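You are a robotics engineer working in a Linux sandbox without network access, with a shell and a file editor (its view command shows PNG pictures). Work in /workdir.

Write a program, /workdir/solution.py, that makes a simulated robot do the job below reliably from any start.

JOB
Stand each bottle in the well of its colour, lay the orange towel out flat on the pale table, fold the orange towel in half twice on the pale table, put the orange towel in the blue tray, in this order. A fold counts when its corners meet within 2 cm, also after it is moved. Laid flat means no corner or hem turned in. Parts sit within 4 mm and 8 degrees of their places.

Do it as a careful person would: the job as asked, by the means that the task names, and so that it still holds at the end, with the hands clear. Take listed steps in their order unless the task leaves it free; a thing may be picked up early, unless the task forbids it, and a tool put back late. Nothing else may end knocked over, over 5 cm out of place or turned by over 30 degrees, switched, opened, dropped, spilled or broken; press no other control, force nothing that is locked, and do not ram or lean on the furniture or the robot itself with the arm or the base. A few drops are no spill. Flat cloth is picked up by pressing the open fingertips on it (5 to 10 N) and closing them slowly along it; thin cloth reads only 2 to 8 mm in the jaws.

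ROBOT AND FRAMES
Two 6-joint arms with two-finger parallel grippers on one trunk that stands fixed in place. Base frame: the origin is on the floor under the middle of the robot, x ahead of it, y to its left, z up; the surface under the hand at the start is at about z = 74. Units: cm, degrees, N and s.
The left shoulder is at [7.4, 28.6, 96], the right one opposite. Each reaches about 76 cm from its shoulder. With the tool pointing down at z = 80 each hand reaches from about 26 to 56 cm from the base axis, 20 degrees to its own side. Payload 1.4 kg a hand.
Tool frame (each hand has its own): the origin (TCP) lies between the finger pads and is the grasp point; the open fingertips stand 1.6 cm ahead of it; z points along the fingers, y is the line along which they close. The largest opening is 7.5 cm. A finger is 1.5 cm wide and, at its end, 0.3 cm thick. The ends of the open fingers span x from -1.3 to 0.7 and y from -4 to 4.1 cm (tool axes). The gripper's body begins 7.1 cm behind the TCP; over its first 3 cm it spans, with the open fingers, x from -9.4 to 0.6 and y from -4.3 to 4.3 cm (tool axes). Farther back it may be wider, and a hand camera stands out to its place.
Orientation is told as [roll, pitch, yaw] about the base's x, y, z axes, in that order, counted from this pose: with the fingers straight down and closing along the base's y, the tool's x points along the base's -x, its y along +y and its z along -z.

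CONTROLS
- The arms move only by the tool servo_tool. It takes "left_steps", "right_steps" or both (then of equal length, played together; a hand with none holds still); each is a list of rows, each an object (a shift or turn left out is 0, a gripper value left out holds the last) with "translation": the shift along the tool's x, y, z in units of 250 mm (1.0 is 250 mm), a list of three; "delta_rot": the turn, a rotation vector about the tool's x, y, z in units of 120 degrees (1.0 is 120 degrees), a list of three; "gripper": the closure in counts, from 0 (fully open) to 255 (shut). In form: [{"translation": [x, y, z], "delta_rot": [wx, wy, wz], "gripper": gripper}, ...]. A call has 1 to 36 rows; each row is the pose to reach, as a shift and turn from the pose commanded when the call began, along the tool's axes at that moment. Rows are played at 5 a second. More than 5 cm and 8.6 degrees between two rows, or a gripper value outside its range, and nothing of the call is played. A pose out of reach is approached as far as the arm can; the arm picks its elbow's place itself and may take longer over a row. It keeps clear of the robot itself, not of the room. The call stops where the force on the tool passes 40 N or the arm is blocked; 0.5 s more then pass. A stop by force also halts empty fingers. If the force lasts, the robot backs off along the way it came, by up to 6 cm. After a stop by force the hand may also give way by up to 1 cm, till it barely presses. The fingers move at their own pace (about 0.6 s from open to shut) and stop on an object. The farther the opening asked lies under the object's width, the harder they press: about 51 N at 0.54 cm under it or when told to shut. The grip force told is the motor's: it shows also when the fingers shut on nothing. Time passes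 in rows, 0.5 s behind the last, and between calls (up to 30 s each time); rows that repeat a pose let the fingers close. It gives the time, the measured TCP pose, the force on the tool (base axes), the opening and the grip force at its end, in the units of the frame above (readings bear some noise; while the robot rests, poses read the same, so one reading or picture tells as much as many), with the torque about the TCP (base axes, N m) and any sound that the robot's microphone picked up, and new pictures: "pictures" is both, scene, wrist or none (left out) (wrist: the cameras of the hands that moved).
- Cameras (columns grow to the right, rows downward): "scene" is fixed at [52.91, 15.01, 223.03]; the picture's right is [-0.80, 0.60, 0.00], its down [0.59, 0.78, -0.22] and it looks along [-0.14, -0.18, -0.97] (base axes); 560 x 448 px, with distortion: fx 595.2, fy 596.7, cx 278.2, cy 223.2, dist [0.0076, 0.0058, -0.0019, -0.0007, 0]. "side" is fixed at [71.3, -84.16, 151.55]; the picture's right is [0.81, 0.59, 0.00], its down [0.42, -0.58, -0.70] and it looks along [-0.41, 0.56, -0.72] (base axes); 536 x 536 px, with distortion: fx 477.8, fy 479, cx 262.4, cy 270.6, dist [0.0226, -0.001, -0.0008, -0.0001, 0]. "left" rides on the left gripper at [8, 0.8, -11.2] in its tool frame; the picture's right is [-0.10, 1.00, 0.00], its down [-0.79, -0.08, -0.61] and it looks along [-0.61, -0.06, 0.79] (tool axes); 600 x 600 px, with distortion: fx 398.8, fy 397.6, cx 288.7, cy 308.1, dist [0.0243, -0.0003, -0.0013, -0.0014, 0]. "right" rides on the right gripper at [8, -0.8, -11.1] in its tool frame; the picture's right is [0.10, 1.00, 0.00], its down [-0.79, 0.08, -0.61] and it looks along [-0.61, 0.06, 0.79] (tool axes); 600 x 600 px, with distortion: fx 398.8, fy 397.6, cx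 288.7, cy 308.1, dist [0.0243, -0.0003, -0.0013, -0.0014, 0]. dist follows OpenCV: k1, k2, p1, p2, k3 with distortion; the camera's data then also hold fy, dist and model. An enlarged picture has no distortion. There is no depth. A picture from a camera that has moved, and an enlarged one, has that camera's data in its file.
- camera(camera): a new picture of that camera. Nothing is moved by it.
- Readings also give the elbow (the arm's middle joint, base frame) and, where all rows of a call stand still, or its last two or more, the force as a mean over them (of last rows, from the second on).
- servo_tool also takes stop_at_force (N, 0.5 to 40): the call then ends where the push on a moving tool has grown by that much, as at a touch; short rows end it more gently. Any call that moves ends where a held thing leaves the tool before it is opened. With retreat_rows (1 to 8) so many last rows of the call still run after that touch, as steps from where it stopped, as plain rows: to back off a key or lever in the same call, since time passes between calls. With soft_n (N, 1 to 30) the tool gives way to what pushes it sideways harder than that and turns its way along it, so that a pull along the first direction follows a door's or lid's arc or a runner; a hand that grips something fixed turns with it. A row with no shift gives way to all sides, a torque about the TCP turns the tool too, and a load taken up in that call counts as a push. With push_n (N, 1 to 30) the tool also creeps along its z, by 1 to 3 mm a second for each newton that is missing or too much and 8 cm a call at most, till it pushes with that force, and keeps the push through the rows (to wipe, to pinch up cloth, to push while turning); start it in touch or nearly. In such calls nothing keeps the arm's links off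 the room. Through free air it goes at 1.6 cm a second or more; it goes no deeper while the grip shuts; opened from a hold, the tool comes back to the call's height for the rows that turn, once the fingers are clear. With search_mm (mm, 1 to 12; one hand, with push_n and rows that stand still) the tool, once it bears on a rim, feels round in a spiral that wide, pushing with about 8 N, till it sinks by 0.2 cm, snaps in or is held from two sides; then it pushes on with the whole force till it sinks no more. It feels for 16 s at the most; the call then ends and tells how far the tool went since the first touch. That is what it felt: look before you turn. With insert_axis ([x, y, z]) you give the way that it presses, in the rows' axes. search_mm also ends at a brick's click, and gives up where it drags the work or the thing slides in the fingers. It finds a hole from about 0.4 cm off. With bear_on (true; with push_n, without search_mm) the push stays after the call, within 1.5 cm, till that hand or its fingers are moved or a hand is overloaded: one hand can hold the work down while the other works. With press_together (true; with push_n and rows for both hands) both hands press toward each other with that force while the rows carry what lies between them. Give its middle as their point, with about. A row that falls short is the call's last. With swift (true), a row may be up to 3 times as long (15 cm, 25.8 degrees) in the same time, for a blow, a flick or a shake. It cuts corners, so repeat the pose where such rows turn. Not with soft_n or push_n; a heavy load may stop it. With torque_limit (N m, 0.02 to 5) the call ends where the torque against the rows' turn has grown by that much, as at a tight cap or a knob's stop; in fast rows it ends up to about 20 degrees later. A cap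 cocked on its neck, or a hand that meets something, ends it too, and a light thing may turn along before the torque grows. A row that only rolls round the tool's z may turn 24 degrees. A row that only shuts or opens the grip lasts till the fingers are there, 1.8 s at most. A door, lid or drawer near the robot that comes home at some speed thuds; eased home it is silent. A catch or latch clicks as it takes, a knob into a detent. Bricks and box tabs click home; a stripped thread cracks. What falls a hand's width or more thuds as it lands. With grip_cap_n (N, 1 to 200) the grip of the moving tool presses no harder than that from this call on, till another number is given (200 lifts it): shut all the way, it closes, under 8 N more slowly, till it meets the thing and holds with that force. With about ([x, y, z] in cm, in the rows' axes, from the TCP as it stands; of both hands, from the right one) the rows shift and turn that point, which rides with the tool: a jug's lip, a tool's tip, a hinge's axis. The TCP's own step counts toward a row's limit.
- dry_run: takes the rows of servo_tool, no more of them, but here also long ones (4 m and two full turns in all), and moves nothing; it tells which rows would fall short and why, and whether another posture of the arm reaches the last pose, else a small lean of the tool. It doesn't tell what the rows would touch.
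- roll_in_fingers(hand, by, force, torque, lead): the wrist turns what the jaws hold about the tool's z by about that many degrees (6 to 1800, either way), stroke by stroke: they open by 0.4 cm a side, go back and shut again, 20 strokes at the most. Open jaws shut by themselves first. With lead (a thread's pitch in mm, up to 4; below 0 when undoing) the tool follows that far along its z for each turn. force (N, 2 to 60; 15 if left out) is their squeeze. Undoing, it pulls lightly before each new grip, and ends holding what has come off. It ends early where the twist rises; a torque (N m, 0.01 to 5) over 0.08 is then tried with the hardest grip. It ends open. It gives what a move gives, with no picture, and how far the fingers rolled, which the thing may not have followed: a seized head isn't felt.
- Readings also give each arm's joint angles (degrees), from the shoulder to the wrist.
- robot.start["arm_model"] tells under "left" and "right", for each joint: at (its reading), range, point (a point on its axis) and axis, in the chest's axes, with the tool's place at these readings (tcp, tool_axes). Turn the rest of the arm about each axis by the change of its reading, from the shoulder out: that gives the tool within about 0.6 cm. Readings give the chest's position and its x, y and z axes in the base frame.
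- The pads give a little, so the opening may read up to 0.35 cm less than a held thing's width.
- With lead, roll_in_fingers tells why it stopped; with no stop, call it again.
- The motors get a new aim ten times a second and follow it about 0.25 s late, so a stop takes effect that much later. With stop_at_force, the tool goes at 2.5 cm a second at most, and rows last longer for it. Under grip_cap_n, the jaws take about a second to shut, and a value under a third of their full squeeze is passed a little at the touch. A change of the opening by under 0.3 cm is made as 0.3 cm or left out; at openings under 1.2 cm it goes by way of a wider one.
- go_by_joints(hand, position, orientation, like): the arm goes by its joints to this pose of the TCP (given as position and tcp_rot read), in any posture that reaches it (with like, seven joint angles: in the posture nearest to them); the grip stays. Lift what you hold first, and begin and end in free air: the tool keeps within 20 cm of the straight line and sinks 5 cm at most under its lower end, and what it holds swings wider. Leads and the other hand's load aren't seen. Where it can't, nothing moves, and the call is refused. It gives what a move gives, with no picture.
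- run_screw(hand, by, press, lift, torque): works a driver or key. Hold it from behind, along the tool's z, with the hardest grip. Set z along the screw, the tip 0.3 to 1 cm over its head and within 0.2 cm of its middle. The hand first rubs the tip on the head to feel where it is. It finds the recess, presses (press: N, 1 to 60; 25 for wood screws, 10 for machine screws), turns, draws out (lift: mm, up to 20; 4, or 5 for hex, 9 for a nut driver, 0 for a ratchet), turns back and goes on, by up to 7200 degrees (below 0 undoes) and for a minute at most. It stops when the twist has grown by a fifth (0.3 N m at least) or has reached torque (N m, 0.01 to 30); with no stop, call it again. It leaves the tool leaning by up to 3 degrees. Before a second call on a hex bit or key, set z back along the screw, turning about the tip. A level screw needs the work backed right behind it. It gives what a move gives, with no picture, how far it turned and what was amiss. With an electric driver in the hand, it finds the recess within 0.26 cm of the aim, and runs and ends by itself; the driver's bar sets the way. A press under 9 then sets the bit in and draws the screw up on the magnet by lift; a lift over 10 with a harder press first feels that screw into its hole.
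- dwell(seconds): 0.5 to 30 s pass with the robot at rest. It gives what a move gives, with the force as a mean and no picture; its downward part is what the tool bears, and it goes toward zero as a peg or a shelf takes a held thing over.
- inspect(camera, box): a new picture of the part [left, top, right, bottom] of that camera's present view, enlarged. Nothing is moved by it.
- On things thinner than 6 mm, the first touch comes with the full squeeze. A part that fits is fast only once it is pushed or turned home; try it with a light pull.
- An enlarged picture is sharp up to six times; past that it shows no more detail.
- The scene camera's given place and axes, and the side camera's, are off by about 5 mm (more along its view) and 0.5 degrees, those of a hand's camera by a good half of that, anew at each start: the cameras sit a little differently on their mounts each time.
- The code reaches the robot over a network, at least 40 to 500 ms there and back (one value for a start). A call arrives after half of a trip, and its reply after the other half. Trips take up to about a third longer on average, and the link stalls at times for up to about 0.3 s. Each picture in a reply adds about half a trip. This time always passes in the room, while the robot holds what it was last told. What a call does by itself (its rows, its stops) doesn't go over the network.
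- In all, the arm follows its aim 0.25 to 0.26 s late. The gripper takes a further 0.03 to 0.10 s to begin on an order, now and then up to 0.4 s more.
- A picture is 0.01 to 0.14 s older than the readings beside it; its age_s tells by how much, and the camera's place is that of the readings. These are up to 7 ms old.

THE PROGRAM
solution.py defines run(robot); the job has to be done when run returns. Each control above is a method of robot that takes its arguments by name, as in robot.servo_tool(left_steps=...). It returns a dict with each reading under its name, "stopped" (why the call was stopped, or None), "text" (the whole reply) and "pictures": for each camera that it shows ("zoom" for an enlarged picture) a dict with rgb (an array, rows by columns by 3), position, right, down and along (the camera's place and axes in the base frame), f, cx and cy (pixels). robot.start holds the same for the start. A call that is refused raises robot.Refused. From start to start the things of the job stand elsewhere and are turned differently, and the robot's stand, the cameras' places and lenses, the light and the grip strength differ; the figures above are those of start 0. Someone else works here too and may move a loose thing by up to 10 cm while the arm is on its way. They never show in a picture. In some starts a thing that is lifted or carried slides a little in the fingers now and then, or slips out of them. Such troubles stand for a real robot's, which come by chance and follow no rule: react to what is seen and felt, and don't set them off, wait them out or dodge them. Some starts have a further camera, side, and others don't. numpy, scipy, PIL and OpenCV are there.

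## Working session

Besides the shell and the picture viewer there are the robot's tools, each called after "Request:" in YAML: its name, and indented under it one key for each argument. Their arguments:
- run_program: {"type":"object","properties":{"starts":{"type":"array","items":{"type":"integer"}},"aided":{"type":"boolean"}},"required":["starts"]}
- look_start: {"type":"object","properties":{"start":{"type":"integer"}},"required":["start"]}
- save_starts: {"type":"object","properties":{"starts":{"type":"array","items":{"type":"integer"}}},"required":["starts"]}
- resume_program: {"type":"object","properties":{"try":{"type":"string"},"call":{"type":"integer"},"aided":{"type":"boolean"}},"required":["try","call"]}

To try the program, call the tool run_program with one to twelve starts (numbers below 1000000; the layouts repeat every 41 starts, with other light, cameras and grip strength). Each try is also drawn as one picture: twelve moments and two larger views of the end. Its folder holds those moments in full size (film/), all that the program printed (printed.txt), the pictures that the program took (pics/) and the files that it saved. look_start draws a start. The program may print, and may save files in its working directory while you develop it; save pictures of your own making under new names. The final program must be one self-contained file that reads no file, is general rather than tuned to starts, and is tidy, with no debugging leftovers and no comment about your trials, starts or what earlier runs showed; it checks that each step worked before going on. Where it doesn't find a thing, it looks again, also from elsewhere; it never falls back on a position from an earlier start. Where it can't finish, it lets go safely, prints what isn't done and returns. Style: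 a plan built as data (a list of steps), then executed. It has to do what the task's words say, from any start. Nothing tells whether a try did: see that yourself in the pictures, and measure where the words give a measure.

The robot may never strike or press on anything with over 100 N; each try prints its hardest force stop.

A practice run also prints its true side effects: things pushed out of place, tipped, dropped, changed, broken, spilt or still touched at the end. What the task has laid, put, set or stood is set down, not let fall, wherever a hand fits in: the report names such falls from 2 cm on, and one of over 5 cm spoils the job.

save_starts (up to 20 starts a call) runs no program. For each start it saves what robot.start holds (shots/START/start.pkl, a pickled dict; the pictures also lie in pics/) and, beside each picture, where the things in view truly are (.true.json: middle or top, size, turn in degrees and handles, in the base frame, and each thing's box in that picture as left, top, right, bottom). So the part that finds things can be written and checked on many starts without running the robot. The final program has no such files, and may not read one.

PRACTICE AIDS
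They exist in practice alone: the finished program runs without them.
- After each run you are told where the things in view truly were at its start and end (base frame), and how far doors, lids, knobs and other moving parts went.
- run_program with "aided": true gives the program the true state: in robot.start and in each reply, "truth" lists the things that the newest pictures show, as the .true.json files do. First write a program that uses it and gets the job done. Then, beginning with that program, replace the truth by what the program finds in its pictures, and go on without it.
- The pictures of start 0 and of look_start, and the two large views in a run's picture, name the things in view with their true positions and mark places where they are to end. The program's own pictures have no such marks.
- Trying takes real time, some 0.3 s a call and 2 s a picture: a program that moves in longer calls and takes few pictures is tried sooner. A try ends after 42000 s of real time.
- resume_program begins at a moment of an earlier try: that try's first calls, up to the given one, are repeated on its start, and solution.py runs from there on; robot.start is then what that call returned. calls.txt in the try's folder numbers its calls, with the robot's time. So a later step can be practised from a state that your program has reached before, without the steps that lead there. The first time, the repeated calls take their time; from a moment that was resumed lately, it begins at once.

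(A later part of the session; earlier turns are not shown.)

```bash
cd /workdir && python3 - <<'E'
def sub(f,a,b):
    p='/workdir/src/'+f;s=open(p).read();assert s.count(a)==1,(f,a,s.count(a));open(p,'w').write(s.replace(a,b))
open('/workdir/dev/ed.py','w').write('''import re
def sub(f,a,b):
    p='/workdir/src/'+f+'.py';s=open(p).read();assert s.count(a)==1,(f,a,s.count(a));open(p,'w').write(s.replace(a,b))
def fn(f,name,new):
    p='/workdir/src/'+f+'.py';s=open(p).read();m=re.search(r'^def %s\\(.*?\\n\\n\\n'%name,s,re.S|re.M);assert m,name
    open(p,'w').write(s[:m.start()]+(new.strip('\\n')+'\\n\\n\\n' if new else '')+s[m.end():])
''')
import sys;sys.path.insert(0,'/workdir/dev')
from ed import *
sub('p1_base','''    return np.minimum(q - JOINT_RANGE[:, 0], JOINT_RANGE[:, 1] - q).min(-1)
''','''    return np.minimum(np.minimum(q - JOINT_RANGE[:, 0], JOINT_RANGE[:, 1] - q).min(-1),
                      WRIST_OVER_ELBOW + q[..., 2] - q[..., 3])
''')
sub('p1_base','''TRAVEL_Z = 88.0
''','''# The wrist follows only while it is bent by no more than this beyond the elbow.
WRIST_OVER_ELBOW = 39.0
TRAVEL_Z = 88.0
''')
sub('p1_base','''        return forward(self.hand, np.clip(self.joints_for(pose), *(JOINT_RANGE + [0.3, -0.3]).T))
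''','''        q = self.joints_for(pose)
        bend = max(0, JOINT_RANGE[2, 0] - q[2], (q[3] - q[2] - WRIST_OVER_ELBOW) / 1.5)
        q[1:4] += [-bend / 2, bend, -bend / 2]
        return forward(self.hand, np.clip(q, *(JOINT_RANGE + [0.3, -0.3]).T))
''')
fn('p7_cloth','best_pair','''
def best_pair(poses, costs):
    """The least cost for one or both hands, and the pose or row of poses that each takes for it."""
    if len(poses) == 1:
        (hand, total), = costs.items()
        return total.min(), {hand: chosen(poses[hand], total.argmin())}
    few = {hand: np.argsort(costs[hand])[:90] for hand in HANDS}
    (left, radii), (right, _) = (arm_balls(hand, chosen(poses[hand], few[hand]), HAND_ROOM)
                                 for hand in HANDS)
    gap = norm(left[:, None, ..., :7, None, :] - right[..., None, :7, :]) - radii[:7, None] - radii[:7]
    total = (costs["left"][few["left"], None] + costs["right"][few["right"]]
             + tightness(gap.reshape(*gap.shape[:2], -1).min(-1)))
    picks = np.unravel_index(total.argmin(), total.shape)
    return total.min(), {hand: chosen(poses[hand], few[hand][k]) for hand, k in zip(HANDS, picks)}
''')
fn('p7_cloth','hover','''
def hover(rig, poses, obstacles, opening):
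    """Bring open hands a little over their poses, from above."""
    approach(rig, {hand: aloft(pose) for hand, pose in poses.items()}, obstacles, opening=opening)
    rig.travel({hand: [shifted(pose, z * UP) for z in (7, 5)] for hand, pose in poses.items()})
''')
fn('p8_towel','slide_towel','''
def slide_towel(rig, room, now, goal, spots):
    """Press open fingers on spots of the towel, given in its frame, and slide it to a goal."""
    obstacles = room.obstacles()
    twist = wrapped(bearing(goal.R[:, 0]) - bearing(now.R[:, 0]))
    yaw, lean, later = combinations(range(-180, 180, 15), *[range(-30, 31, 15)] * 2)[..., None]
    shares = np.linspace(0, 1, 7)
    frames = Pose(now.p + shares[:, None] * (goal.p - now.p), turn("z", shares * twist) @ now.R)
    R = attitude(yaw + shares * twist, lean + shares * (later - lean))
    ways = {hand: tip_pose(frames.p + frames.R @ spot, R) for hand, spot in spots.items()}
    cost, ways = best_pair(ways, {
        hand: (np.hypot(lean, later)[:, 0] / 30) ** 2
        + awkwardness(rig, hand, way, obstacles, 6.0).max(1) for hand, way in ways.items()})
    dbg("slide", cost, {h: (yaw_of(w.R)[[0, -1]], w.R[[0, -1], 2, 0]) for h, w in ways.items()})  #dbg
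    if np.isinf(cost):
        raise Trouble("the towel cannot be slid there")
    hover(rig, {hand: chosen(way, 0) for hand, way in ways.items()}, obstacles, 6.0)
    rig.travel({hand: [chosen(way, 0)] for hand, way in ways.items()}, speed=8, loaded=True)
    rig.travel({hand: [chosen(way, k) for k in (0, 0, 0, *range(len(shares)))]
                for hand, way in ways.items()}, speed=5, push_n=2)
''')
E
cat > src/t15.py <<'E'
PICS=True
def run(robot):
    rig=resumed_rig(robot);room=Room();survey_bench(rig,room);survey_towel(rig,room);dbg(lies_flat(room))
    try:
        fold_towel(rig,room,1);dbg('FOLD1')
        lane=plan_lane(room.obstacles())[1];s=fit_sheet(room.towel)
        slide_towel(rig,room,s.pose,Pose(placed(lane,[16,0,0]),lane.R@turn('z',90)),{h:np.array([7.5*k,10.5*k,1.2]) for h,k in HANDS.items()});survey_towel(rig,room,1.2);dbg('TURNED')
        fold_towel(rig,room,2);dbg('FOLD2')
    except Trouble as e: print('trouble',e);dbg_hold(rig,True);[rig.hand_view(h) for h in HANDS]
E
python3 dev/build.py res t15; python3 - <<'E'
s=open('/workdir/dev/w1.py').read()
s=s.replace("Pose(mid.p,mid.R@turn('z',90)),1.2))","Pose(mid.p,mid.R@turn('z',90)),{h:np.array([7.5*k,10.5*k,1.2]) for h,k in HANDS.items()}))")
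s='\n'.join(l for l in s.split('\n') if "do('turn2'" not in l)
open('/workdir/dev/w1.py','w').write(s)
E
python3 dev/w1.py 22 0 3 23 27 2>&1 | cut -c1-200 | tail
cat > dev/l.sh <<'E'
#!/bin/bash
# l.sh run [pattern]: log without plain moves
sed 's/array//g;s/np.float64//g;s/, .insert_axis[^}]*//;s/  */ /g' /workdir/runs/$1/log.txt | grep -v "carry \|bottle \|holder fit\| tray " | awk -v p="${2:-push_n|stop}" '!/ mv /||$0~p' | cut -c1-${W:-190}
E
chmod +x dev/l.sh
```

```text
2054 lines
                           ~~~~~~~~^^^^^^^^^^^^^^^^^^^^^^^^^^^^
  File "/workdir/dev/sol.py", line 149, in skeleton
    R = (turn_by(q[..., :1] * UP) @ turn("YXZ", np.stack([pitch, q[..., 4], q[..., 5]], -1))
                                    ~~~~^^^^^^^^^^^^^^^^^^^^^^^^^^^^^^^^^^^^^^^^^^^^^^^^^^^^
  File "/workdir/dev/sol.py", line 41, in turn
    return Rotation.from_euler(axes, degrees, degrees=True).as_matrix()
           ~~~~~~~~~~~~~~~~~~~^^^^^^^^^^^^^^^^^^^^^^^^^^^^^
  File "scipy/spatial/transform/_rotation.pyx", line 1428, in scipy.spatial.transform._rotation.Rotation.from_euler
  File "scipy/spatial/transform/_rotation.pyx", line 541, in scipy.spatial.transform._rotation._format_angles
ValueError: Expected `angles` to be at most 2-dimensional with width equal to number of axes specified, got (90, 7, 3) for shape
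```

Request:
resume_program:
  try: "025_start22"
  call: 139
  aided: true

```text
start 22: the program crashed; ended at 261 s after 35 calls; force stops 0; side effects: none; picture: runs/034_start22/film.png
truly, at the start (base frame, cm): white bottle holder middle [39.7, 33.8, 76.3], turned 101.0 degrees; green treatment bottle middle [32.6, 8.0, 78.9], turned -40.0 degrees; blue treatment bottle middle [30.3, 32.9, 78.9], turned 127.0 degrees; yellow treatment bottle middle [30.7, 22.9, 78.9], turned 11.0 degrees; purple treatment bottle middle [42.0, 14.0, 78.9], turned -60.0 degrees; red treatment bottle middle [23.6, 14.7, 75.4], turned 90.0 degrees; orange towel middle [42.7, -13.0, 76.3], its own corners [[52.0, -13.4, 74.3], [46.7, -2.8, 74.3], [36.7, -0.6, 77.9], [33.2, -24.0, 74.3]], 27% lying open; pale table top [55.0, -29.2, 74.0], turned 90.0 degrees; towel tray top [44.6, -51.5, 74.4], turned -110.0 degrees; small project board middle [37.1, 20.6, 74.4], turned -90.0 degrees; blue tray middle [44.6, -51.5, 75.7], turned -110.0 degrees
truly, at the end (base frame, cm): white bottle holder middle [39.7, 33.8, 76.3], turned 101.0 degrees; green treatment bottle middle [32.6, 8.0, 78.9], turned -40.0 degrees; blue treatment bottle middle [30.3, 32.9, 78.9], turned 127.0 degrees; yellow treatment bottle middle [30.7, 22.9, 78.9], turned 11.0 degrees; purple treatment bottle middle [42.0, 14.0, 78.9], turned -60.0 degrees; red treatment bottle middle [23.6, 14.7, 75.4], turned 90.0 degrees; orange towel middle [53.2, -11.3, 74.7], its own corners [[65.9, -25.9, 74.3], [64.6, 3.5, 74.7], [62.8, 3.5, 75.4], [63.1, -25.0, 75.1]], 53% lying open; pale table top [55.0, -29.2, 74.0], turned 90.0 degrees; towel tray top [44.6, -51.5, 74.4], turned -110.0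 degrees; blue tray middle [44.6, -51.5, 75.7], turned -110.0 degrees; small project board middle [37.1, 20.6, 74.4], turned -90.0 degrees
Traceback (most recent call last):
  File "solution.py", line 2052, in run
    slide_towel(rig,room,s.pose,Pose(placed(lane,[16,0,0]),lane.R@turn('z',90)),{h:np.array([7.5*k,10.5*k,1.2]) for h,k in HANDS.items()});survey_towel(rig,room,1.2);dbg('TURNED')
    ~~~~~~~~~~~^^^^^^^^^^^^^^^^^^^^^^^^^^^^^^^^^^^^^^^^^^^^^^^^^^^^^^^^^^^^^^^^^^^^^^^^^^^^^^^^^^^^^^^^^^^^^^^^^^^^^^^^^^^^^^^^^^^^^^^^^^^
  File "solution.py", line 1867, in slide_towel
    cost, ways = best_pair(ways, {
                 ~~~~~~~~~^^^^^^^^
  File "solution.py", line 1558, in best_pair
    (left, radii), (right, _) = (arm_balls(hand, chosen(poses[hand], few[hand]), HAND_ROOM)
    ^^^^^^^^^^^^^^^^^^^^^^^^^
  File "solution.py", line 1558, in <genexpr>
    (left, radii), (right, _) = (arm_balls(hand, chosen(poses[hand], few[hand]), HAND_ROOM)
                                 ~~~~~~~~~^^^^^^^^^^^^^^^^^^^^^^^^^^^^^^^^^^^^^^^^^^^^^^^^^
  File "solution.py", line 554, in arm_balls
    elbow, end, motor, _ = skeleton(hand, inverse(hand, poses))
                           ~~~~~~~~^^^^^^^^^^^^^^^^^^^^^^^^^^^^
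  File "solution.py", line 149, in skeleton
    R = (turn_by(q[..., :1] * UP) @ turn("YXZ", np.stack([pitch, q[..., 4], q[..., 5]], -1))
                                    ~~~~^^^^^^^^^^^^^^^^^^^^^^^^^^^^^^^^^^^^^^^^^^^^^^^^^^^^
  File "solution.py", line 41, in turn
    return Rotation.from_euler(axes, degrees, degrees=True).as_matrix()
           ~~~~~~~~~~~~~~~~~~~^^^^^^^^^^^^^^^^^^^^^^^^^^^^^
  File "scipy/spatial/transform/_rotation.pyx", line 1428, in scipy.spatial.transform._rotation.Rotation.from_euler
  File "scipy/spatial/transform/_rotation.pyx", line 541, in scipy.spatial.transform._rotation._format_angles
ValueError: Expected `angles` to be at most 2-dimensional with width equal to number of axes specified, got (90, 7, 3) for shape
```

```bash
cd /workdir; python3 - <<'E'
import sys;sys.path.insert(0,'/workdir/dev')
from ed import *
sub('p1_base','''    R = (turn_by(q[..., :1] * UP) @ turn("YXZ", np.stack([pitch, q[..., 4], q[..., 5]], -1))
         @ FINGERS_DOWN)
''','''    R = (turn_by(q[..., :1] * UP) @ turn_by(np.multiply.outer(pitch, [0, 1, 0]))
         @ turn_by(q[..., 4:5] * [1, 0, 0]) @ turn_by(q[..., 5:] * UP) @ FINGERS_DOWN)
''')
E
python3 dev/build.py res t15;python3 dev/w1.py 22 0 3 23 27 2>&1 | cut -c1-200 | tail -5; dev/l.sh 034_start22 'push_n|w 0'; python3 dev/s.py 034_start22 7 250 9 999
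```

```text
2054 lines
22 gap 5.7 [ 23. -13.] 0.0 [('turn', "the arms are in each other's way")] 146s sim 5s cpu
0 gap 4.1 [ 23. -11.] 4.0 [('turn', "the arms are in each other's way")] 155s sim 5s cpu
3 gap 4.0 [ 23.  -16.5] -4.0 [] 166s sim 5s cpu
23 gap 5.6 [ 23.  -19.5] -4.0 [] 152s sim 5s cpu
27 gap 2.7 [23.  0.] -12.0 [('turn', "the arms are in each other's way")] 159s sim 5s cpu
[10 222s] TOWEL area 1315.21 at [ 46.02 -12.75] 1.25 sides [29.26 44.34 29.11 42.95] ragged 0.66 flaws [1.9, 0.1, 1.2, 0.8]
[10 222s] TRUE [ 70. -26. 74.3 68.3 3.3 75.1 25.4 1.9 75.1 25.5 -27.2 75.1] top 75.5 open 0.97 gaps03,12,01,23 [44.52 42.92 29.35 29.1 ]
[10 222s] False
[10 222s] take edge 3.08 {'left': ((-126.0), ([-0.12, -0.17, -0.98])), 'right': ((122.0), ([-0.06, 0.09, -0.99]))}
[13 230s] sight left [(([-0.17, -0.59, 0. ]), (1.3))]
[14 230s] sight right [(([-0.64, 0.46, 0. ]), (1.3))]
[14 230s] take edge 4.04 {'left': ((-126.0), ([-0.12, -0.17, -0.98])), 'right': ((-54.0), ([-0.18, 0.25, -0.95]))}
[16 239s] mv l tip [27.12 -1.41 74.55] err [-0.09 0.62 -0.12] 1.49 F [-3.6 3.1 8. ] w 0.42 {'push_n': 6} 
[17 242s] mv r tip [ 25.62 -24.09 74.34] err [-1.05 0.2 -0.5 ] 2.75 F [-2.7 -0.9 6.1] w 0.5 {'push_n': 6} 
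[18 243s] mv l tip [27.46 -1.79 77.78] err [ 0.34 -0.36 -0.28] 0.3 F [ 0.1 0.6 -1.8] w 0.4 
[18 243s] mv r tip [ 26.58 -24.4 77.29] err [ 0.93 -0.27 -0.55] 0.57 F [ 0.4 0.1 -0.5] w 0.5 
[20 243s] TRUE [ 69.9 -26.2 74.3 68.4 3.3 75.1 28.5 -0.9 79.7 28.1 -23.6 78. ] top 79.7 open 0.95 gaps03,12,01,23 [41.88 40.12 29.54 22.7 ]
[21 247s] mv l tip [32.39 -0.14 96.09] err [ 0.18 -0.25 -0.04] 0.64 F [ 3.8 -3.2 1.6] w 0.4 
[21 247s] mv r tip [ 32.07 -26.48 96.12] err [-0.11 0.04 -0.01] 0.41 F [-0.6 0.8 -1.7] w 0.15 
[22 247s] far edge [39.83 1.31 0. ] 2.22 {'left': ([ 3.71, -2.45, 0.59]), 'right': ([3.2 , 2.59, 0.99])}
[26 247s] TRUE [ 65.9 -25.9 74.3 64.5 3.5 75.2 33.1 0.7 98.1 33.2 -25.2 96.8] top 98.1 open 0.75 gaps03,12,01,23 [32.71 31.52 29.43 25.9 ]
[27 252s] mv l tip [58.56 0.89 77.35] err [-0.02 -0.34 0.36] 0.96 F [-3.2 2. 0.7] w 0.25 
[27 252s] mv r tip [ 59.87 -25.16 76.92] err [-0.26 0.17 -0.07] 0.88 F [ 4.1 0. -1.1] w 0.15 
[29 252s] TRUE [ 65.9 -25.9 74.3 64.5 3.5 75.2 58.3 1.3 79.1 61.6 -23.7 77.6] top 79.1 open 0.53 gaps03,12,01,23 [ 4.83 6.58 29.43 25.22]
[35 260s] TOWEL area 697.07 at [ 52.38 -12.25] 1.51 sides [30. 23.4 29.36 22.54] ragged 0.54 flaws [0.6, 0.2, 0.7, 0.7]
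[35 260s] TRUE [ 65.9 -25.9 74.3 64.6 3.5 74.7 62.8 3.5 75.4 63.1 -25. 75.1] top 76.2 open 0.53 gaps03,12,01,23 [ 2.94 1.8 29.43 28.5 ]
[35 260s] FOLD1
12
```

View /workdir/viz/a.jpg

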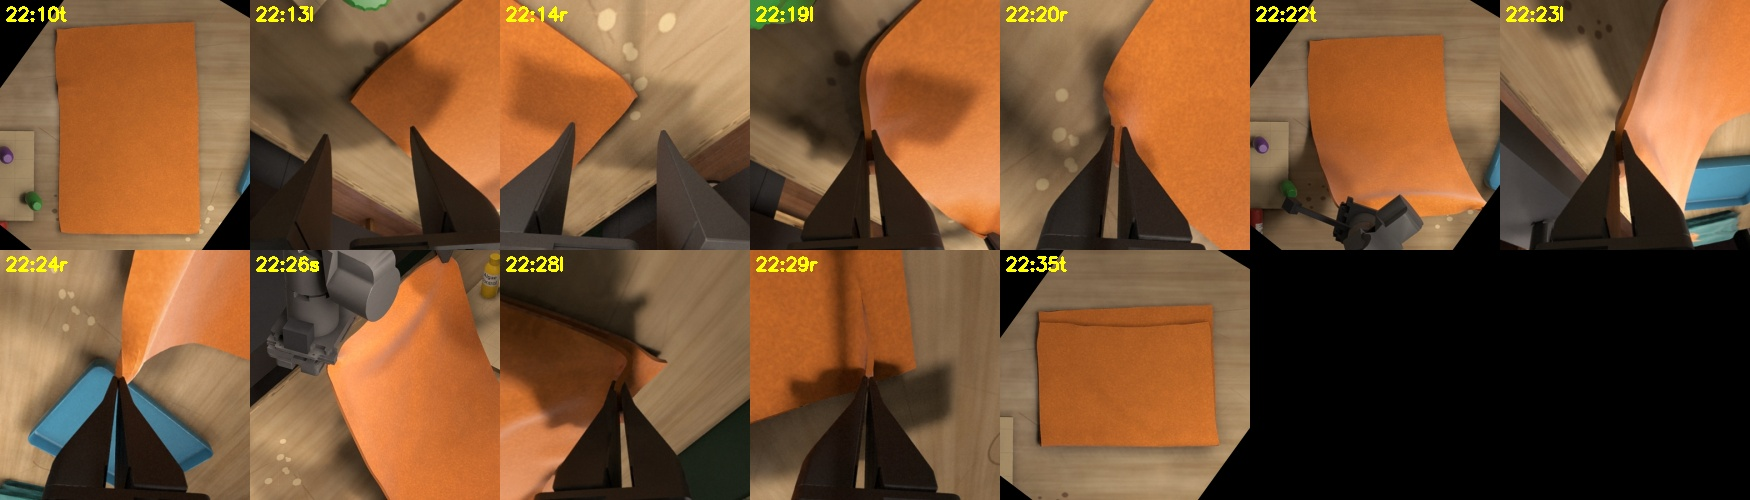

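```bash
cd /workdir && python3 - <<'E'
import sys;sys.path.insert(0,'/workdir/dev')
from ed import *
sub('p6_towel_see','''    return Outline(points, view.shows(points, 4) & ~hidden(points))
''','''    beside = points + 0.7 * unit(np.cross(np.roll(points, -2, 0) - np.roll(points, 2, 0), UP))
    on_wood = minimum_filter1d(sample(wooden(view), view.pixel(beside)), 7, mode="wrap") > 0.9
    return Outline(points, view.shows(points, 4) & (on_wood | ~hidden(points)))
''')
open('/workdir/src/p6_towel_see.py','a').write('''def find_crease(outline, far, width, depth):
    """How much farther than depth a crease lies from the far edge, at its left and right end."""
    x, y = local(far, outline.points[outline.sure])[:, :2].T
    along = (abs(x + depth + 0.7) < 3) & (abs(y) < width / 2 - 2)
    if along.sum() < 16:
        return None

    def misses(line):
        return np.r_[(x + depth + line[0] + line[1] * y)[along] / 0.3, line[1] / 0.02]

    middle, slope = least_squares(misses, [0.7, 0], loss="soft_l1").x
    dbg("crease", along.sum(), middle + slope * width * np.array([0.5, -0.5]))  #dbg
    return middle + slope * width * np.array([0.5, -0.5])


''')
fn('p8_towel','sight_corner','''
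def sight_corner(rig, hand, point, height):
    """How far from a point the camera of a hovering hand shows the corner that is expected there."""
    outline = find_towel(rig.hand_view(hand), lambda points: norm(points - point) > 9, height)
    if norm(outline.points - point).min() > 2.5:
        raise Trouble("the towel is not where it was")
    dbg("sight", hand, [(c.point - point, round(c.flaw, 1)) for c in find_corners(outline) if norm(c.point - point) < 3])  #dbg
    return next((corner.point - point for corner in find_corners(outline)
                 if corner.flaw < 6 and norm(corner.point - point) < 1), np.zeros(3))
''')
fn('p8_towel','take_edge','''
def take_edge(rig, room, corners, layers, goal, splay):
    """Pinch up the corners of the towel's near edge, to lay them down at the frame goal.

    Gives the hands' yaws to the edge, and where each holds the cloth, counted from its corner.
    """
    line, height, inset = edge_between(*corners), layers * LAYER, 4.0 + 0.4 * layers
    corners, pinches, then = dict(zip(HANDS, corners)), {}, {}
    for hand, side in HANDS.items():
        inward = bearing(line.R[:, 0]) - side * SPLAY
        anchor = corners[hand] + inset * heading(inward - 2 * side * layers) + height * UP
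        pinches[hand] = Pinch(anchor, inward, inset + 1.2, 7.0 * (layers - 1))
        end = Pose(placed(goal, local(line, anchor) + 3 * UP),
                   goal.R @ turn("z", side * (splay + SPLAY)))
        then[hand] = joined(end, inverted(Pose(anchor, line.R)))
    cost, poses = plan_pinches(rig, pinches, room.obstacles(), 6, then)
    dbg("take edge", cost, {h: (yaw_of(p.R).round(), p.R[:, 2]) for h, p in poses.items()})  #dbg
    if np.isinf(cost):
        raise Trouble("the towel's corners are out of reach")
    hover(rig, poses, room.obstacles(), inset + 1.2)
    for hand in HANDS:
        miss = 0.6 * sight_corner(rig, hand, corners[hand], height)
        corners[hand], poses[hand] = corners[hand] + miss, shifted(poses[hand], miss)
    pinned = pinch_cloth(rig, pinches, poses)
    dbg_hold(rig)  #dbg
    return yaws_to(line, poses), {hand: (pinned[hand] - corners[hand]) @ line.R for hand in HANDS}
''')
sub('p7_cloth','''        pinned[hand] = pinch.anchor + rig.arms[hand].tip - placed(pose, FINGERTIP)
''','')
sub('p7_cloth','''    pinned = {}
''','')
sub('p7_cloth','''            rig.set_jaws([hand], 0.0, **press)
''','''            rig.set_jaws([hand], 0.0, **press)
    pinned = {hand: rig.arms[hand].tip for hand in poses}
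''')
sub('p8_towel','holds["right"][1] + 2.4','holds["right"][1] + 1.4')
fn('p8_towel','fold_towel','''
def fold_towel(rig, room, layers):
    """Lay the near edge on the far one."""
    sheet, obstacles = fit_sheet(room.towel), room.obstacles()
    near, width = edge_between(*sheet.corners[:2]), sheet.sides[0]
    # Lifting the whole towel's edge high draws its far end into reach.
    lift, depth = ((6, 27), TOWEL_LENGTH / 2 - 0.1) if layers == 1 else ((9, 8), TOWEL_WIDTH / 2 - 0.1)
    yaws, holds = take_edge(rig, room, sheet.corners[:2], layers,
                            Pose(placed(near, [22, 0, 0]), near.R), SPLAY)
    over, span = partial(station, yaws), taut_span(width, holds)

    def glance(height):
        view = rig.look(placed(near, rectangle(44, width + 10) + [22, 0, 0]))
        return find_towel(view, partial(behind_arms, rig), height)

    def ending(short):
        return edge_between(*(placed(far, holds[hand] * [-1, 1, 0] + [-by, side * width / 2, 0])
                              for (hand, side), by in zip(HANDS.items(), short)))

    carry(rig, [over(near, 5, 6, span, -SPLAY, 25), over(near, *lift, span, -15, 25)],
          obstacles, speed=12)
    far = find_far_edge(glance(layers * LAYER), near, sheet.sides[2] + 0.3)
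    dbg("far edge", local(near, far.p), bearing(far.R[:, 0]) - bearing(near.R[:, 0]), holds)  #dbg
    dbg_hold(rig, True)  #dbg
    end, height = ending([3, 3]), 2.4 + LAYER * layers
    carry(rig, [over(end, -9, 7.5 + lift[1] / 4, span, 5, 25), over(end, -4, 7, span, 22, 25),
                over(end, 0, height + 0.5, span, SPLAY, 25)], obstacles, speed=10)
    # The crease rolls on by half of the way that the hands go.
    behind = find_crease(glance(2 * layers * LAYER), far, width, depth)
    end = ending([0.8, 0.8] if behind is None else 3 - np.clip(2 * behind, -0.5, 5))
    carry(rig, [over(end, 0, height, span, SPLAY, 25)], obstacles, speed=5)
    if PICS: find_crease(glance(2 * layers * LAYER), far, width, depth)  #dbg
    dbg_hold(rig, True)  #dbg
    let_go(rig, {hand: far.R @ heading(side * SPLAY) for hand, side in HANDS.items()}, obstacles)
    survey_towel(rig, room, 2 * layers * LAYER)
''')
sub('p8_towel','''        + awkwardness(rig, hand, way, obstacles, 6.0).max(1) for hand, way in ways.items()})''','''        + awkwardness(rig, hand, way, obstacles, 6.0).max(1)
        + awkwardness(rig, hand, aloft(way), obstacles, 6.0)[:, 0] for hand, way in ways.items()})''')
E
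sed -i 's/dbg_hold=dbg_side/PICS=False\\ndbg_hold=dbg_side/' dev/build.py; sed -i 's/^sol.find_towel=/sol.find_crease=sol.find_towel=/;s/lambda rig,hand,p,h:p/lambda rig,hand,p,h:0*p/' dev/w1.py
python3 dev/build.py res t15;python3 dev/w1.py 22 0 3 23 27 2>&1 | cut -c1-200 | tail -5
```

```text
2076 lines
22 gap 5.7 [ 23. -13.] 0.0 [] 159s sim 5s cpu
0 gap 4.1 [ 23. -11.] 4.0 [] 170s sim 6s cpu
3 gap 4.0 [ 23.  -16.5] -4.0 [] 168s sim 5s cpu
23 gap 5.6 [ 23.  -19.5] -4.0 [('turn', 'the towel cannot be slid there')] 139s sim 4s cpu
27 gap 2.7 [23.  0.] -12.0 [] 171s sim 6s cpu
```

```bash
cd /workdir && ls && wc -l src/*.py && cat src/p8_towel.py
```

```text
dev
pics
runs
shots
solution.py
src
start0
viz
    63 src/dbg.py
    22 src/e1.py
    22 src/e2.py
    26 src/e3.py
    74 src/lib0.py
   105 src/old_p6.py
   513 src/p1_base.py
   184 src/p2_reach.py
   149 src/p3_calibrate.py
   286 src/p4_see.py
   323 src/p5_bottles.py
   101 src/p6_towel_see.py
   141 src/p7_cloth.py
   257 src/p8_towel.py
    37 src/p9_job.py
    13 src/res.py
    57 src/t1.py
    14 src/t10.py
    11 src/t11.py
    23 src/t12.py
    29 src/t13.py
     5 src/t14.py
     9 src/t15.py
    19 src/t16.py
    27 src/t2.py
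    40 src/t3.py
    42 src/t4.py
    40 src/t5.py
    35 src/t6.py
    37 src/t7.py
    19 src/t8.py
    15 src/t9.py
     6 src/tb.py
    29 src/tcommon.py
    30 src/tfold.py
  2803 total
# ---------------------------------------------------------------- laying the towel flat

WORK_AREA = Grid((17, -62), (70, 16), 4)


def survey_towel(rig, room, height=LAYER):
    """With the arms out of the way, find the tray and the towel's outline."""
    raise_hands(rig, room.obstacles())
    clear_view(rig, WORK_AREA.points(), room.obstacles())
    view, hidden = rig.look(TABLE.corners()), partial(behind_arms, rig)
    with contextlib.suppress(Trouble):
        room.tray = find_tray(view, hidden(view.table_points()))
    rough = find_towel(view, hidden).points[::8]
    room.towel = find_towel(rig.look(np.vstack([rough + way for way in circle(3, count=8)])),
                            hidden, height)
    dbg_towel(room)  #dbg


def plan_lane(obstacles):
    """The room beside the flat towel where it fits best, and the frame of its near edge there."""
    x, y, facing = combinations((23, 25, 27), np.arange(-24, 3, 0.5), range(-16, 17, 4))
    hems = at_height(combinations(np.linspace(-3, 48, 35), TOWEL_WIDTH * np.r_[-0.5, 0.5]).T, 0)
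    points = at_height(np.c_[x, y], BOARD_Z)[:, None] + hems @ turn_by(-facing[:, None] * UP)
    gap = np.min([box_distance(box, points).min(1) for box in obstacles], axis=0)
    best = np.argmin(np.maximum(6 - gap, 0) ** 2 + ((x - 23) / 2) ** 2 + ((y + 5) / 8) ** 2
                     + (facing / 8) ** 2)
    return gap[best], frame([x[best], y[best], TABLE_Z], facing[best])


def sight_corner(rig, hand, point, height):
    """How far from a point the camera of a hovering hand shows the corner that is expected there."""
    outline = find_towel(rig.hand_view(hand), lambda points: norm(points - point) > 9, height)
    if norm(outline.points - point).min() > 2.5:
        raise Trouble("the towel is not where it was")
    dbg("sight", hand, [(c.point - point, round(c.flaw, 1)) for c in find_corners(outline) if norm(c.point - point) < 3])  #dbg
    return next((corner.point - point for corner in find_corners(outline)
                 if corner.flaw < 6 and norm(corner.point - point) < 1), np.zeros(3))


def take_edge(rig, room, corners, layers, goal, splay):
    """Pinch up the corners of the towel's near edge, to lay them down at the frame goal.

    Gives the hands' yaws to the edge, and where each holds the cloth, counted from its corner.
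    """
    line, height, inset = edge_between(*corners), layers * LAYER, 4.0 + 0.4 * layers
    corners, pinches, then = dict(zip(HANDS, corners)), {}, {}
    for hand, side in HANDS.items():
        inward = bearing(line.R[:, 0]) - side * SPLAY
        anchor = corners[hand] + inset * heading(inward - 2 * side * layers) + height * UP
        pinches[hand] = Pinch(anchor, inward, inset + 1.2, 7.0 * (layers - 1))
        end = Pose(placed(goal, local(line, anchor) + 3 * UP),
                   goal.R @ turn("z", side * (splay + SPLAY)))
        then[hand] = joined(end, inverted(Pose(anchor, line.R)))
    cost, poses = plan_pinches(rig, pinches, room.obstacles(), 6, then)
    dbg("take edge", cost, {h: (yaw_of(p.R).round(), p.R[:, 2]) for h, p in poses.items()})  #dbg
    if np.isinf(cost):
        raise Trouble("the towel's corners are out of reach")
    hover(rig, poses, room.obstacles(), inset + 1.2)
    for hand in HANDS:
        miss = 0.6 * sight_corner(rig, hand, corners[hand], height)
        corners[hand], poses[hand] = corners[hand] + miss, shifted(poses[hand], miss)
    pinned = pinch_cloth(rig, pinches, poses)
    dbg_hold(rig)  #dbg
    return yaws_to(line, poses), {hand: (pinned[hand] - corners[hand]) @ line.R for hand in HANDS}


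def yaws_to(line, poses):
    return {hand: 90 * np.sign(yaw_of(line.R.T @ pose.R)) for hand, pose in poses.items()}


def corner_pairs(outline):
    """Pairs of a left and a right corner, the likeliest ends of a near, short edge first."""
    pairs = []
    for left, right in itertools.permutations(find_corners(outline), 2):
        line, apart = edge_between(left.point, right.point), norm(left.point - right.point)
        facing = abs(bearing(line.R[:, 0]))
        if facing < 100 and 17 < apart < 40:
            cloth = local(line, outline.points)[:, 0]
            doubt = (np.sqrt(min(left.flaw, 16)) + np.sqrt(min(right.flaw, 16))
                     + max(facing - 30, 0) / 10 + line.p[0] / 4 + min(-cloth.min(), cloth.max()) / 3
                     + abs(apart - TOWEL_WIDTH) / (4 if apart < TOWEL_WIDTH else 2))
            pairs.append((doubt, left, right))
    return [pair[1:] for pair in sorted(pairs, key=lambda pair: pair[0])]


def is_short_edge(left, right):
    """Whether two corners lie open at the ends of a short edge that faces the robot."""
    facing = bearing(left.point - right.point) - 90
    return (abs(norm(left.point - right.point) - TOWEL_WIDTH + 0.8) < 1.8 and abs(facing) < 45
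            and all(corner.flaw < 6 and abs(wrapped(bearing(corner.inward) - facing + 45 * side)) < 20
                    for corner, side in ((left, 1), (right, -1))))


def shake_out(rig, room, lane):
    """Lift the towel by two tips and lay it away from the robot, so that its free end lies open."""
    obstacles = room.obstacles()
    for pair in corner_pairs(room.towel)[:8]:
        depth = 4.6 + room.misses % 3
        pinches = {hand: Pinch(corner.point + depth * corner.inward + 1.2 * UP,
                               bearing(corner.inward), 6.0, 0.0) for hand, corner in zip(HANDS, pair)}
        line = edge_between(*(pinch.anchor for pinch in pinches.values()))
        then = joined(shifted(lane, [15, 0, 10]), inverted(line))
        cost, poses = plan_pinches(rig, pinches, obstacles, 12, dict.fromkeys(HANDS, then))
        dbg("shake out", [(c.point, round(c.flaw)) for c in pair], cost)  #dbg
        if np.isfinite(cost):
            break
    else:
        raise Trouble("no two tips of the towel are in reach")
    hover(rig, poses, obstacles, 6.0)
    room.misses += 1
    pinch_cloth(rig, pinches, poses)
    room.misses = 0
    dbg_hold(rig)  #dbg
    over = partial(station, yaws_to(line, poses))
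    carry(rig, [over(line, 0, 20, hand_span(rig), -SPLAY, 60),
                over(lane, 12, 40, hand_span(rig), 0, 60)], obstacles)
    carry(rig, [over(lane, 12, 40, 36, 0, 60)], obstacles, stop_at_force=7)
    span = hand_span(rig)
    dbg("span", span)  #dbg
    carry(rig, [over(lane, 3, 47, span, 0, 60)], obstacles, speed=12, rest=4)
    dbg_side(rig)  #dbg
    carry(rig, [over(lane, ahead, height, span, 0, 60)
                for ahead, height in ((5, 42), (14, 34), (26, 22), (36, 11), (36, 5))],
          obstacles, speed=15)
    let_go(rig, dict.fromkeys(HANDS, -lane.R[:, 0]), obstacles)


def hand_span(rig):
    return norm(rig.arms["left"].tip - rig.arms["right"].tip)


def taut_span(width, holds):
    return width + holds["left"][1] - holds["right"][1] + 1.4


def draw_out(rig, room, lane, corners):
    """Lift the towel by a short edge, set its free end down far away and draw it back."""
    yaws, holds = take_edge(rig, room, corners, 1, lane, -SPLAY)
    line, span = edge_between(*corners), taut_span(TOWEL_WIDTH, holds)
    over, obstacles = partial(station, yaws), room.obstacles()
    carry(rig, [over(line, 5, 9, span, -SPLAY, 30), over(line, 12, 28, span, -20, 45),
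                over(lane, 30, 47, span, 0, 60), over(lane, 46, 46, span, 0, 60)],
          obstacles, speed=16, rest=4)
    dbg_side(rig)  #dbg
    carry(rig, [over(lane, 42, 38, span, 0, 60), over(lane, 31, 27, span, -10, 45),
                over(lane, 20, 16, span, -20, 30), over(lane, 11, 7, span, -SPLAY, 20),
                over(lane, 4.5, 2, span, -SPLAY, 15)], obstacles, speed=12)
    dbg_hold(rig)  #dbg
    let_go(rig, {hand: -lane.R @ heading(-side * SPLAY) for hand, side in HANDS.items()}, obstacles)


def flatten_towel(rig, room):
    lane = plan_lane(room.obstacles())[1]
    edges = [pair for pair in corner_pairs(room.towel) if is_short_edge(*pair)]
    if edges:
        draw_out(rig, room, lane, [corner.point for corner in edges[0]])
    else:
        shake_out(rig, room, lane)
    survey_towel(rig, room)


def lies_flat(room):
    sheet = fit_sheet(room.towel)
    sharp = [corner for corner in find_corners(room.towel) if corner.flaw < 6]
    return (len(sharp) == 4 and sheet.ragged < 1.0
            and np.all(abs(sheet.sides - 2 * [TOWEL_WIDTH, TOWEL_LENGTH]) < 1.1))


# ---------------------------------------------------------------- folding and putting away

def slide_towel(rig, room, now, goal, spots):
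    """Press open fingers on spots of the towel, given in its frame, and slide it to a goal."""
    obstacles = room.obstacles()
    twist = wrapped(bearing(goal.R[:, 0]) - bearing(now.R[:, 0]))
    yaw, lean, later = combinations(range(-180, 180, 15), *[range(-30, 31, 15)] * 2)[..., None]
    shares = np.linspace(0, 1, 7)
    frames = Pose(now.p + shares[:, None] * (goal.p - now.p), turn("z", shares * twist) @ now.R)
    R = attitude(yaw + shares * twist, lean + shares * (later - lean))
    ways = {hand: tip_pose(frames.p + frames.R @ spot, R) for hand, spot in spots.items()}
    cost, ways = best_pair(ways, {
        hand: (np.hypot(lean, later)[:, 0] / 30) ** 2
        + awkwardness(rig, hand, way, obstacles, 6.0).max(1)
        + awkwardness(rig, hand, aloft(way), obstacles, 6.0)[:, 0] for hand, way in ways.items()})
    dbg("slide", cost, {h: (yaw_of(w.R)[[0, -1]], w.R[[0, -1], 2, 0]) for h, w in ways.items()})  #dbg
    if np.isinf(cost):
        raise Trouble("the towel cannot be slid there")
    hover(rig, {hand: chosen(way, 0) for hand, way in ways.items()}, obstacles, 6.0)
    rig.travel({hand: [chosen(way, 0)] for hand, way in ways.items()}, speed=8, loaded=True)
    rig.travel({hand: [chosen(way, k) for k in (0, 0, 0, *range(len(shares)))]
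                for hand, way in ways.items()}, speed=5, push_n=2)


def fold_towel(rig, room, layers):
    """Lay the near edge on the far one."""
    sheet, obstacles = fit_sheet(room.towel), room.obstacles()
    near, width = edge_between(*sheet.corners[:2]), sheet.sides[0]
    # Lifting the whole towel's edge high draws its far end into reach.
    lift, depth = ((6, 27), TOWEL_LENGTH / 2 - 0.1) if layers == 1 else ((9, 8), TOWEL_WIDTH / 2 - 0.1)
    yaws, holds = take_edge(rig, room, sheet.corners[:2], layers,
                            Pose(placed(near, [22, 0, 0]), near.R), SPLAY)
    over, span = partial(station, yaws), taut_span(width, holds)

    def glance(height):
        view = rig.look(placed(near, rectangle(44, width + 10) + [22, 0, 0]))
        return find_towel(view, partial(behind_arms, rig), height)

    def ending(short):
        return edge_between(*(placed(far, holds[hand] * [-1, 1, 0] + [-by, side * width / 2, 0])
                              for (hand, side), by in zip(HANDS.items(), short)))

    carry(rig, [over(near, 5, 6, span, -SPLAY, 25), over(near, *lift, span, -15, 25)],
          obstacles, speed=12)
    far = find_far_edge(glance(layers * LAYER), near, sheet.sides[2] + 0.3)
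    dbg("far edge", local(near, far.p), bearing(far.R[:, 0]) - bearing(near.R[:, 0]), holds)  #dbg
    dbg_hold(rig, True)  #dbg
    end, height = ending([3, 3]), 2.4 + LAYER * layers
    carry(rig, [over(end, -9, 7.5 + lift[1] / 4, span, 5, 25), over(end, -4, 7, span, 22, 25),
                over(end, 0, height + 0.5, span, SPLAY, 25)], obstacles, speed=10)
    # The crease rolls on by half of the way that the hands go.
    behind = find_crease(glance(2 * layers * LAYER), far, width, depth)
    end = ending([0.8, 0.8] if behind is None else 3 - np.clip(2 * behind, -0.5, 5))
    carry(rig, [over(end, 0, height, span, SPLAY, 25)], obstacles, speed=5)
    if PICS: find_crease(glance(2 * layers * LAYER), far, width, depth)  #dbg
    dbg_hold(rig, True)  #dbg
    let_go(rig, {hand: far.R @ heading(side * SPLAY) for hand, side in HANDS.items()}, obstacles)
    survey_towel(rig, room, 2 * layers * LAYER)


def put_in_tray(rig, room, edge):
    """Carry the folded towel by the middle of its open edge, whose x points into the cloth."""
    hand, obstacles = "right", room.obstacles(but=["tray"])
    across = room.tray.R[:, 1] * -np.sign(room.tray.R[1, 1])
    goal = frame(room.tray.p - 7.5 * across, bearing(across))
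    pinch = Pinch(placed(edge, [4.5, 0, 3.6 * LAYER]), bearing(edge.R[:, 0]), 7.0, 16.0)
    motion = joined(shifted(goal, 3 * UP), inverted(edge))
    cost, poses = plan_pinches(rig, {hand: pinch}, room.obstacles(), 6, {hand: joined(shifted(goal, 6 * UP), inverted(edge))})
    dbg("put", cost, yaw_of(poses[hand].R), poses[hand].R[:, 2])  #dbg
    if np.isinf(cost):
        raise Trouble("the towel's open edge is out of reach")
    hover(rig, poses, room.obstacles(), pinch.opening)
    pinch_cloth(rig, {hand: pinch}, poses)
    dbg_hold(rig, True)  #dbg
    R = edge.R.T @ poses[hand].R

    def over(line, ahead, height, freedom):
        return {hand: Pose(placed(line, [ahead, 0, height]), line.R @ R)}, freedom

    carry(rig, [over(edge, 7, 10, 25), over(edge, 10, 20, 30)], obstacles, speed=10)
    dbg_hold(rig, True)  #dbg
    carry(rig, [over(goal, 12, 20, 30)], obstacles, speed=12)
    dbg_hold(rig)  #dbg
    carry(rig, [over(goal, 12, 12, 25), over(goal, 8, 6, 20), over(goal, 5, 3.2, 15)], obstacles, speed=8)
    dbg_hold(rig, True)  #dbg
    let_go(rig, {hand: -across}, obstacles, 5.5)
    survey_towel(rig, room, 4 * LAYER)
```

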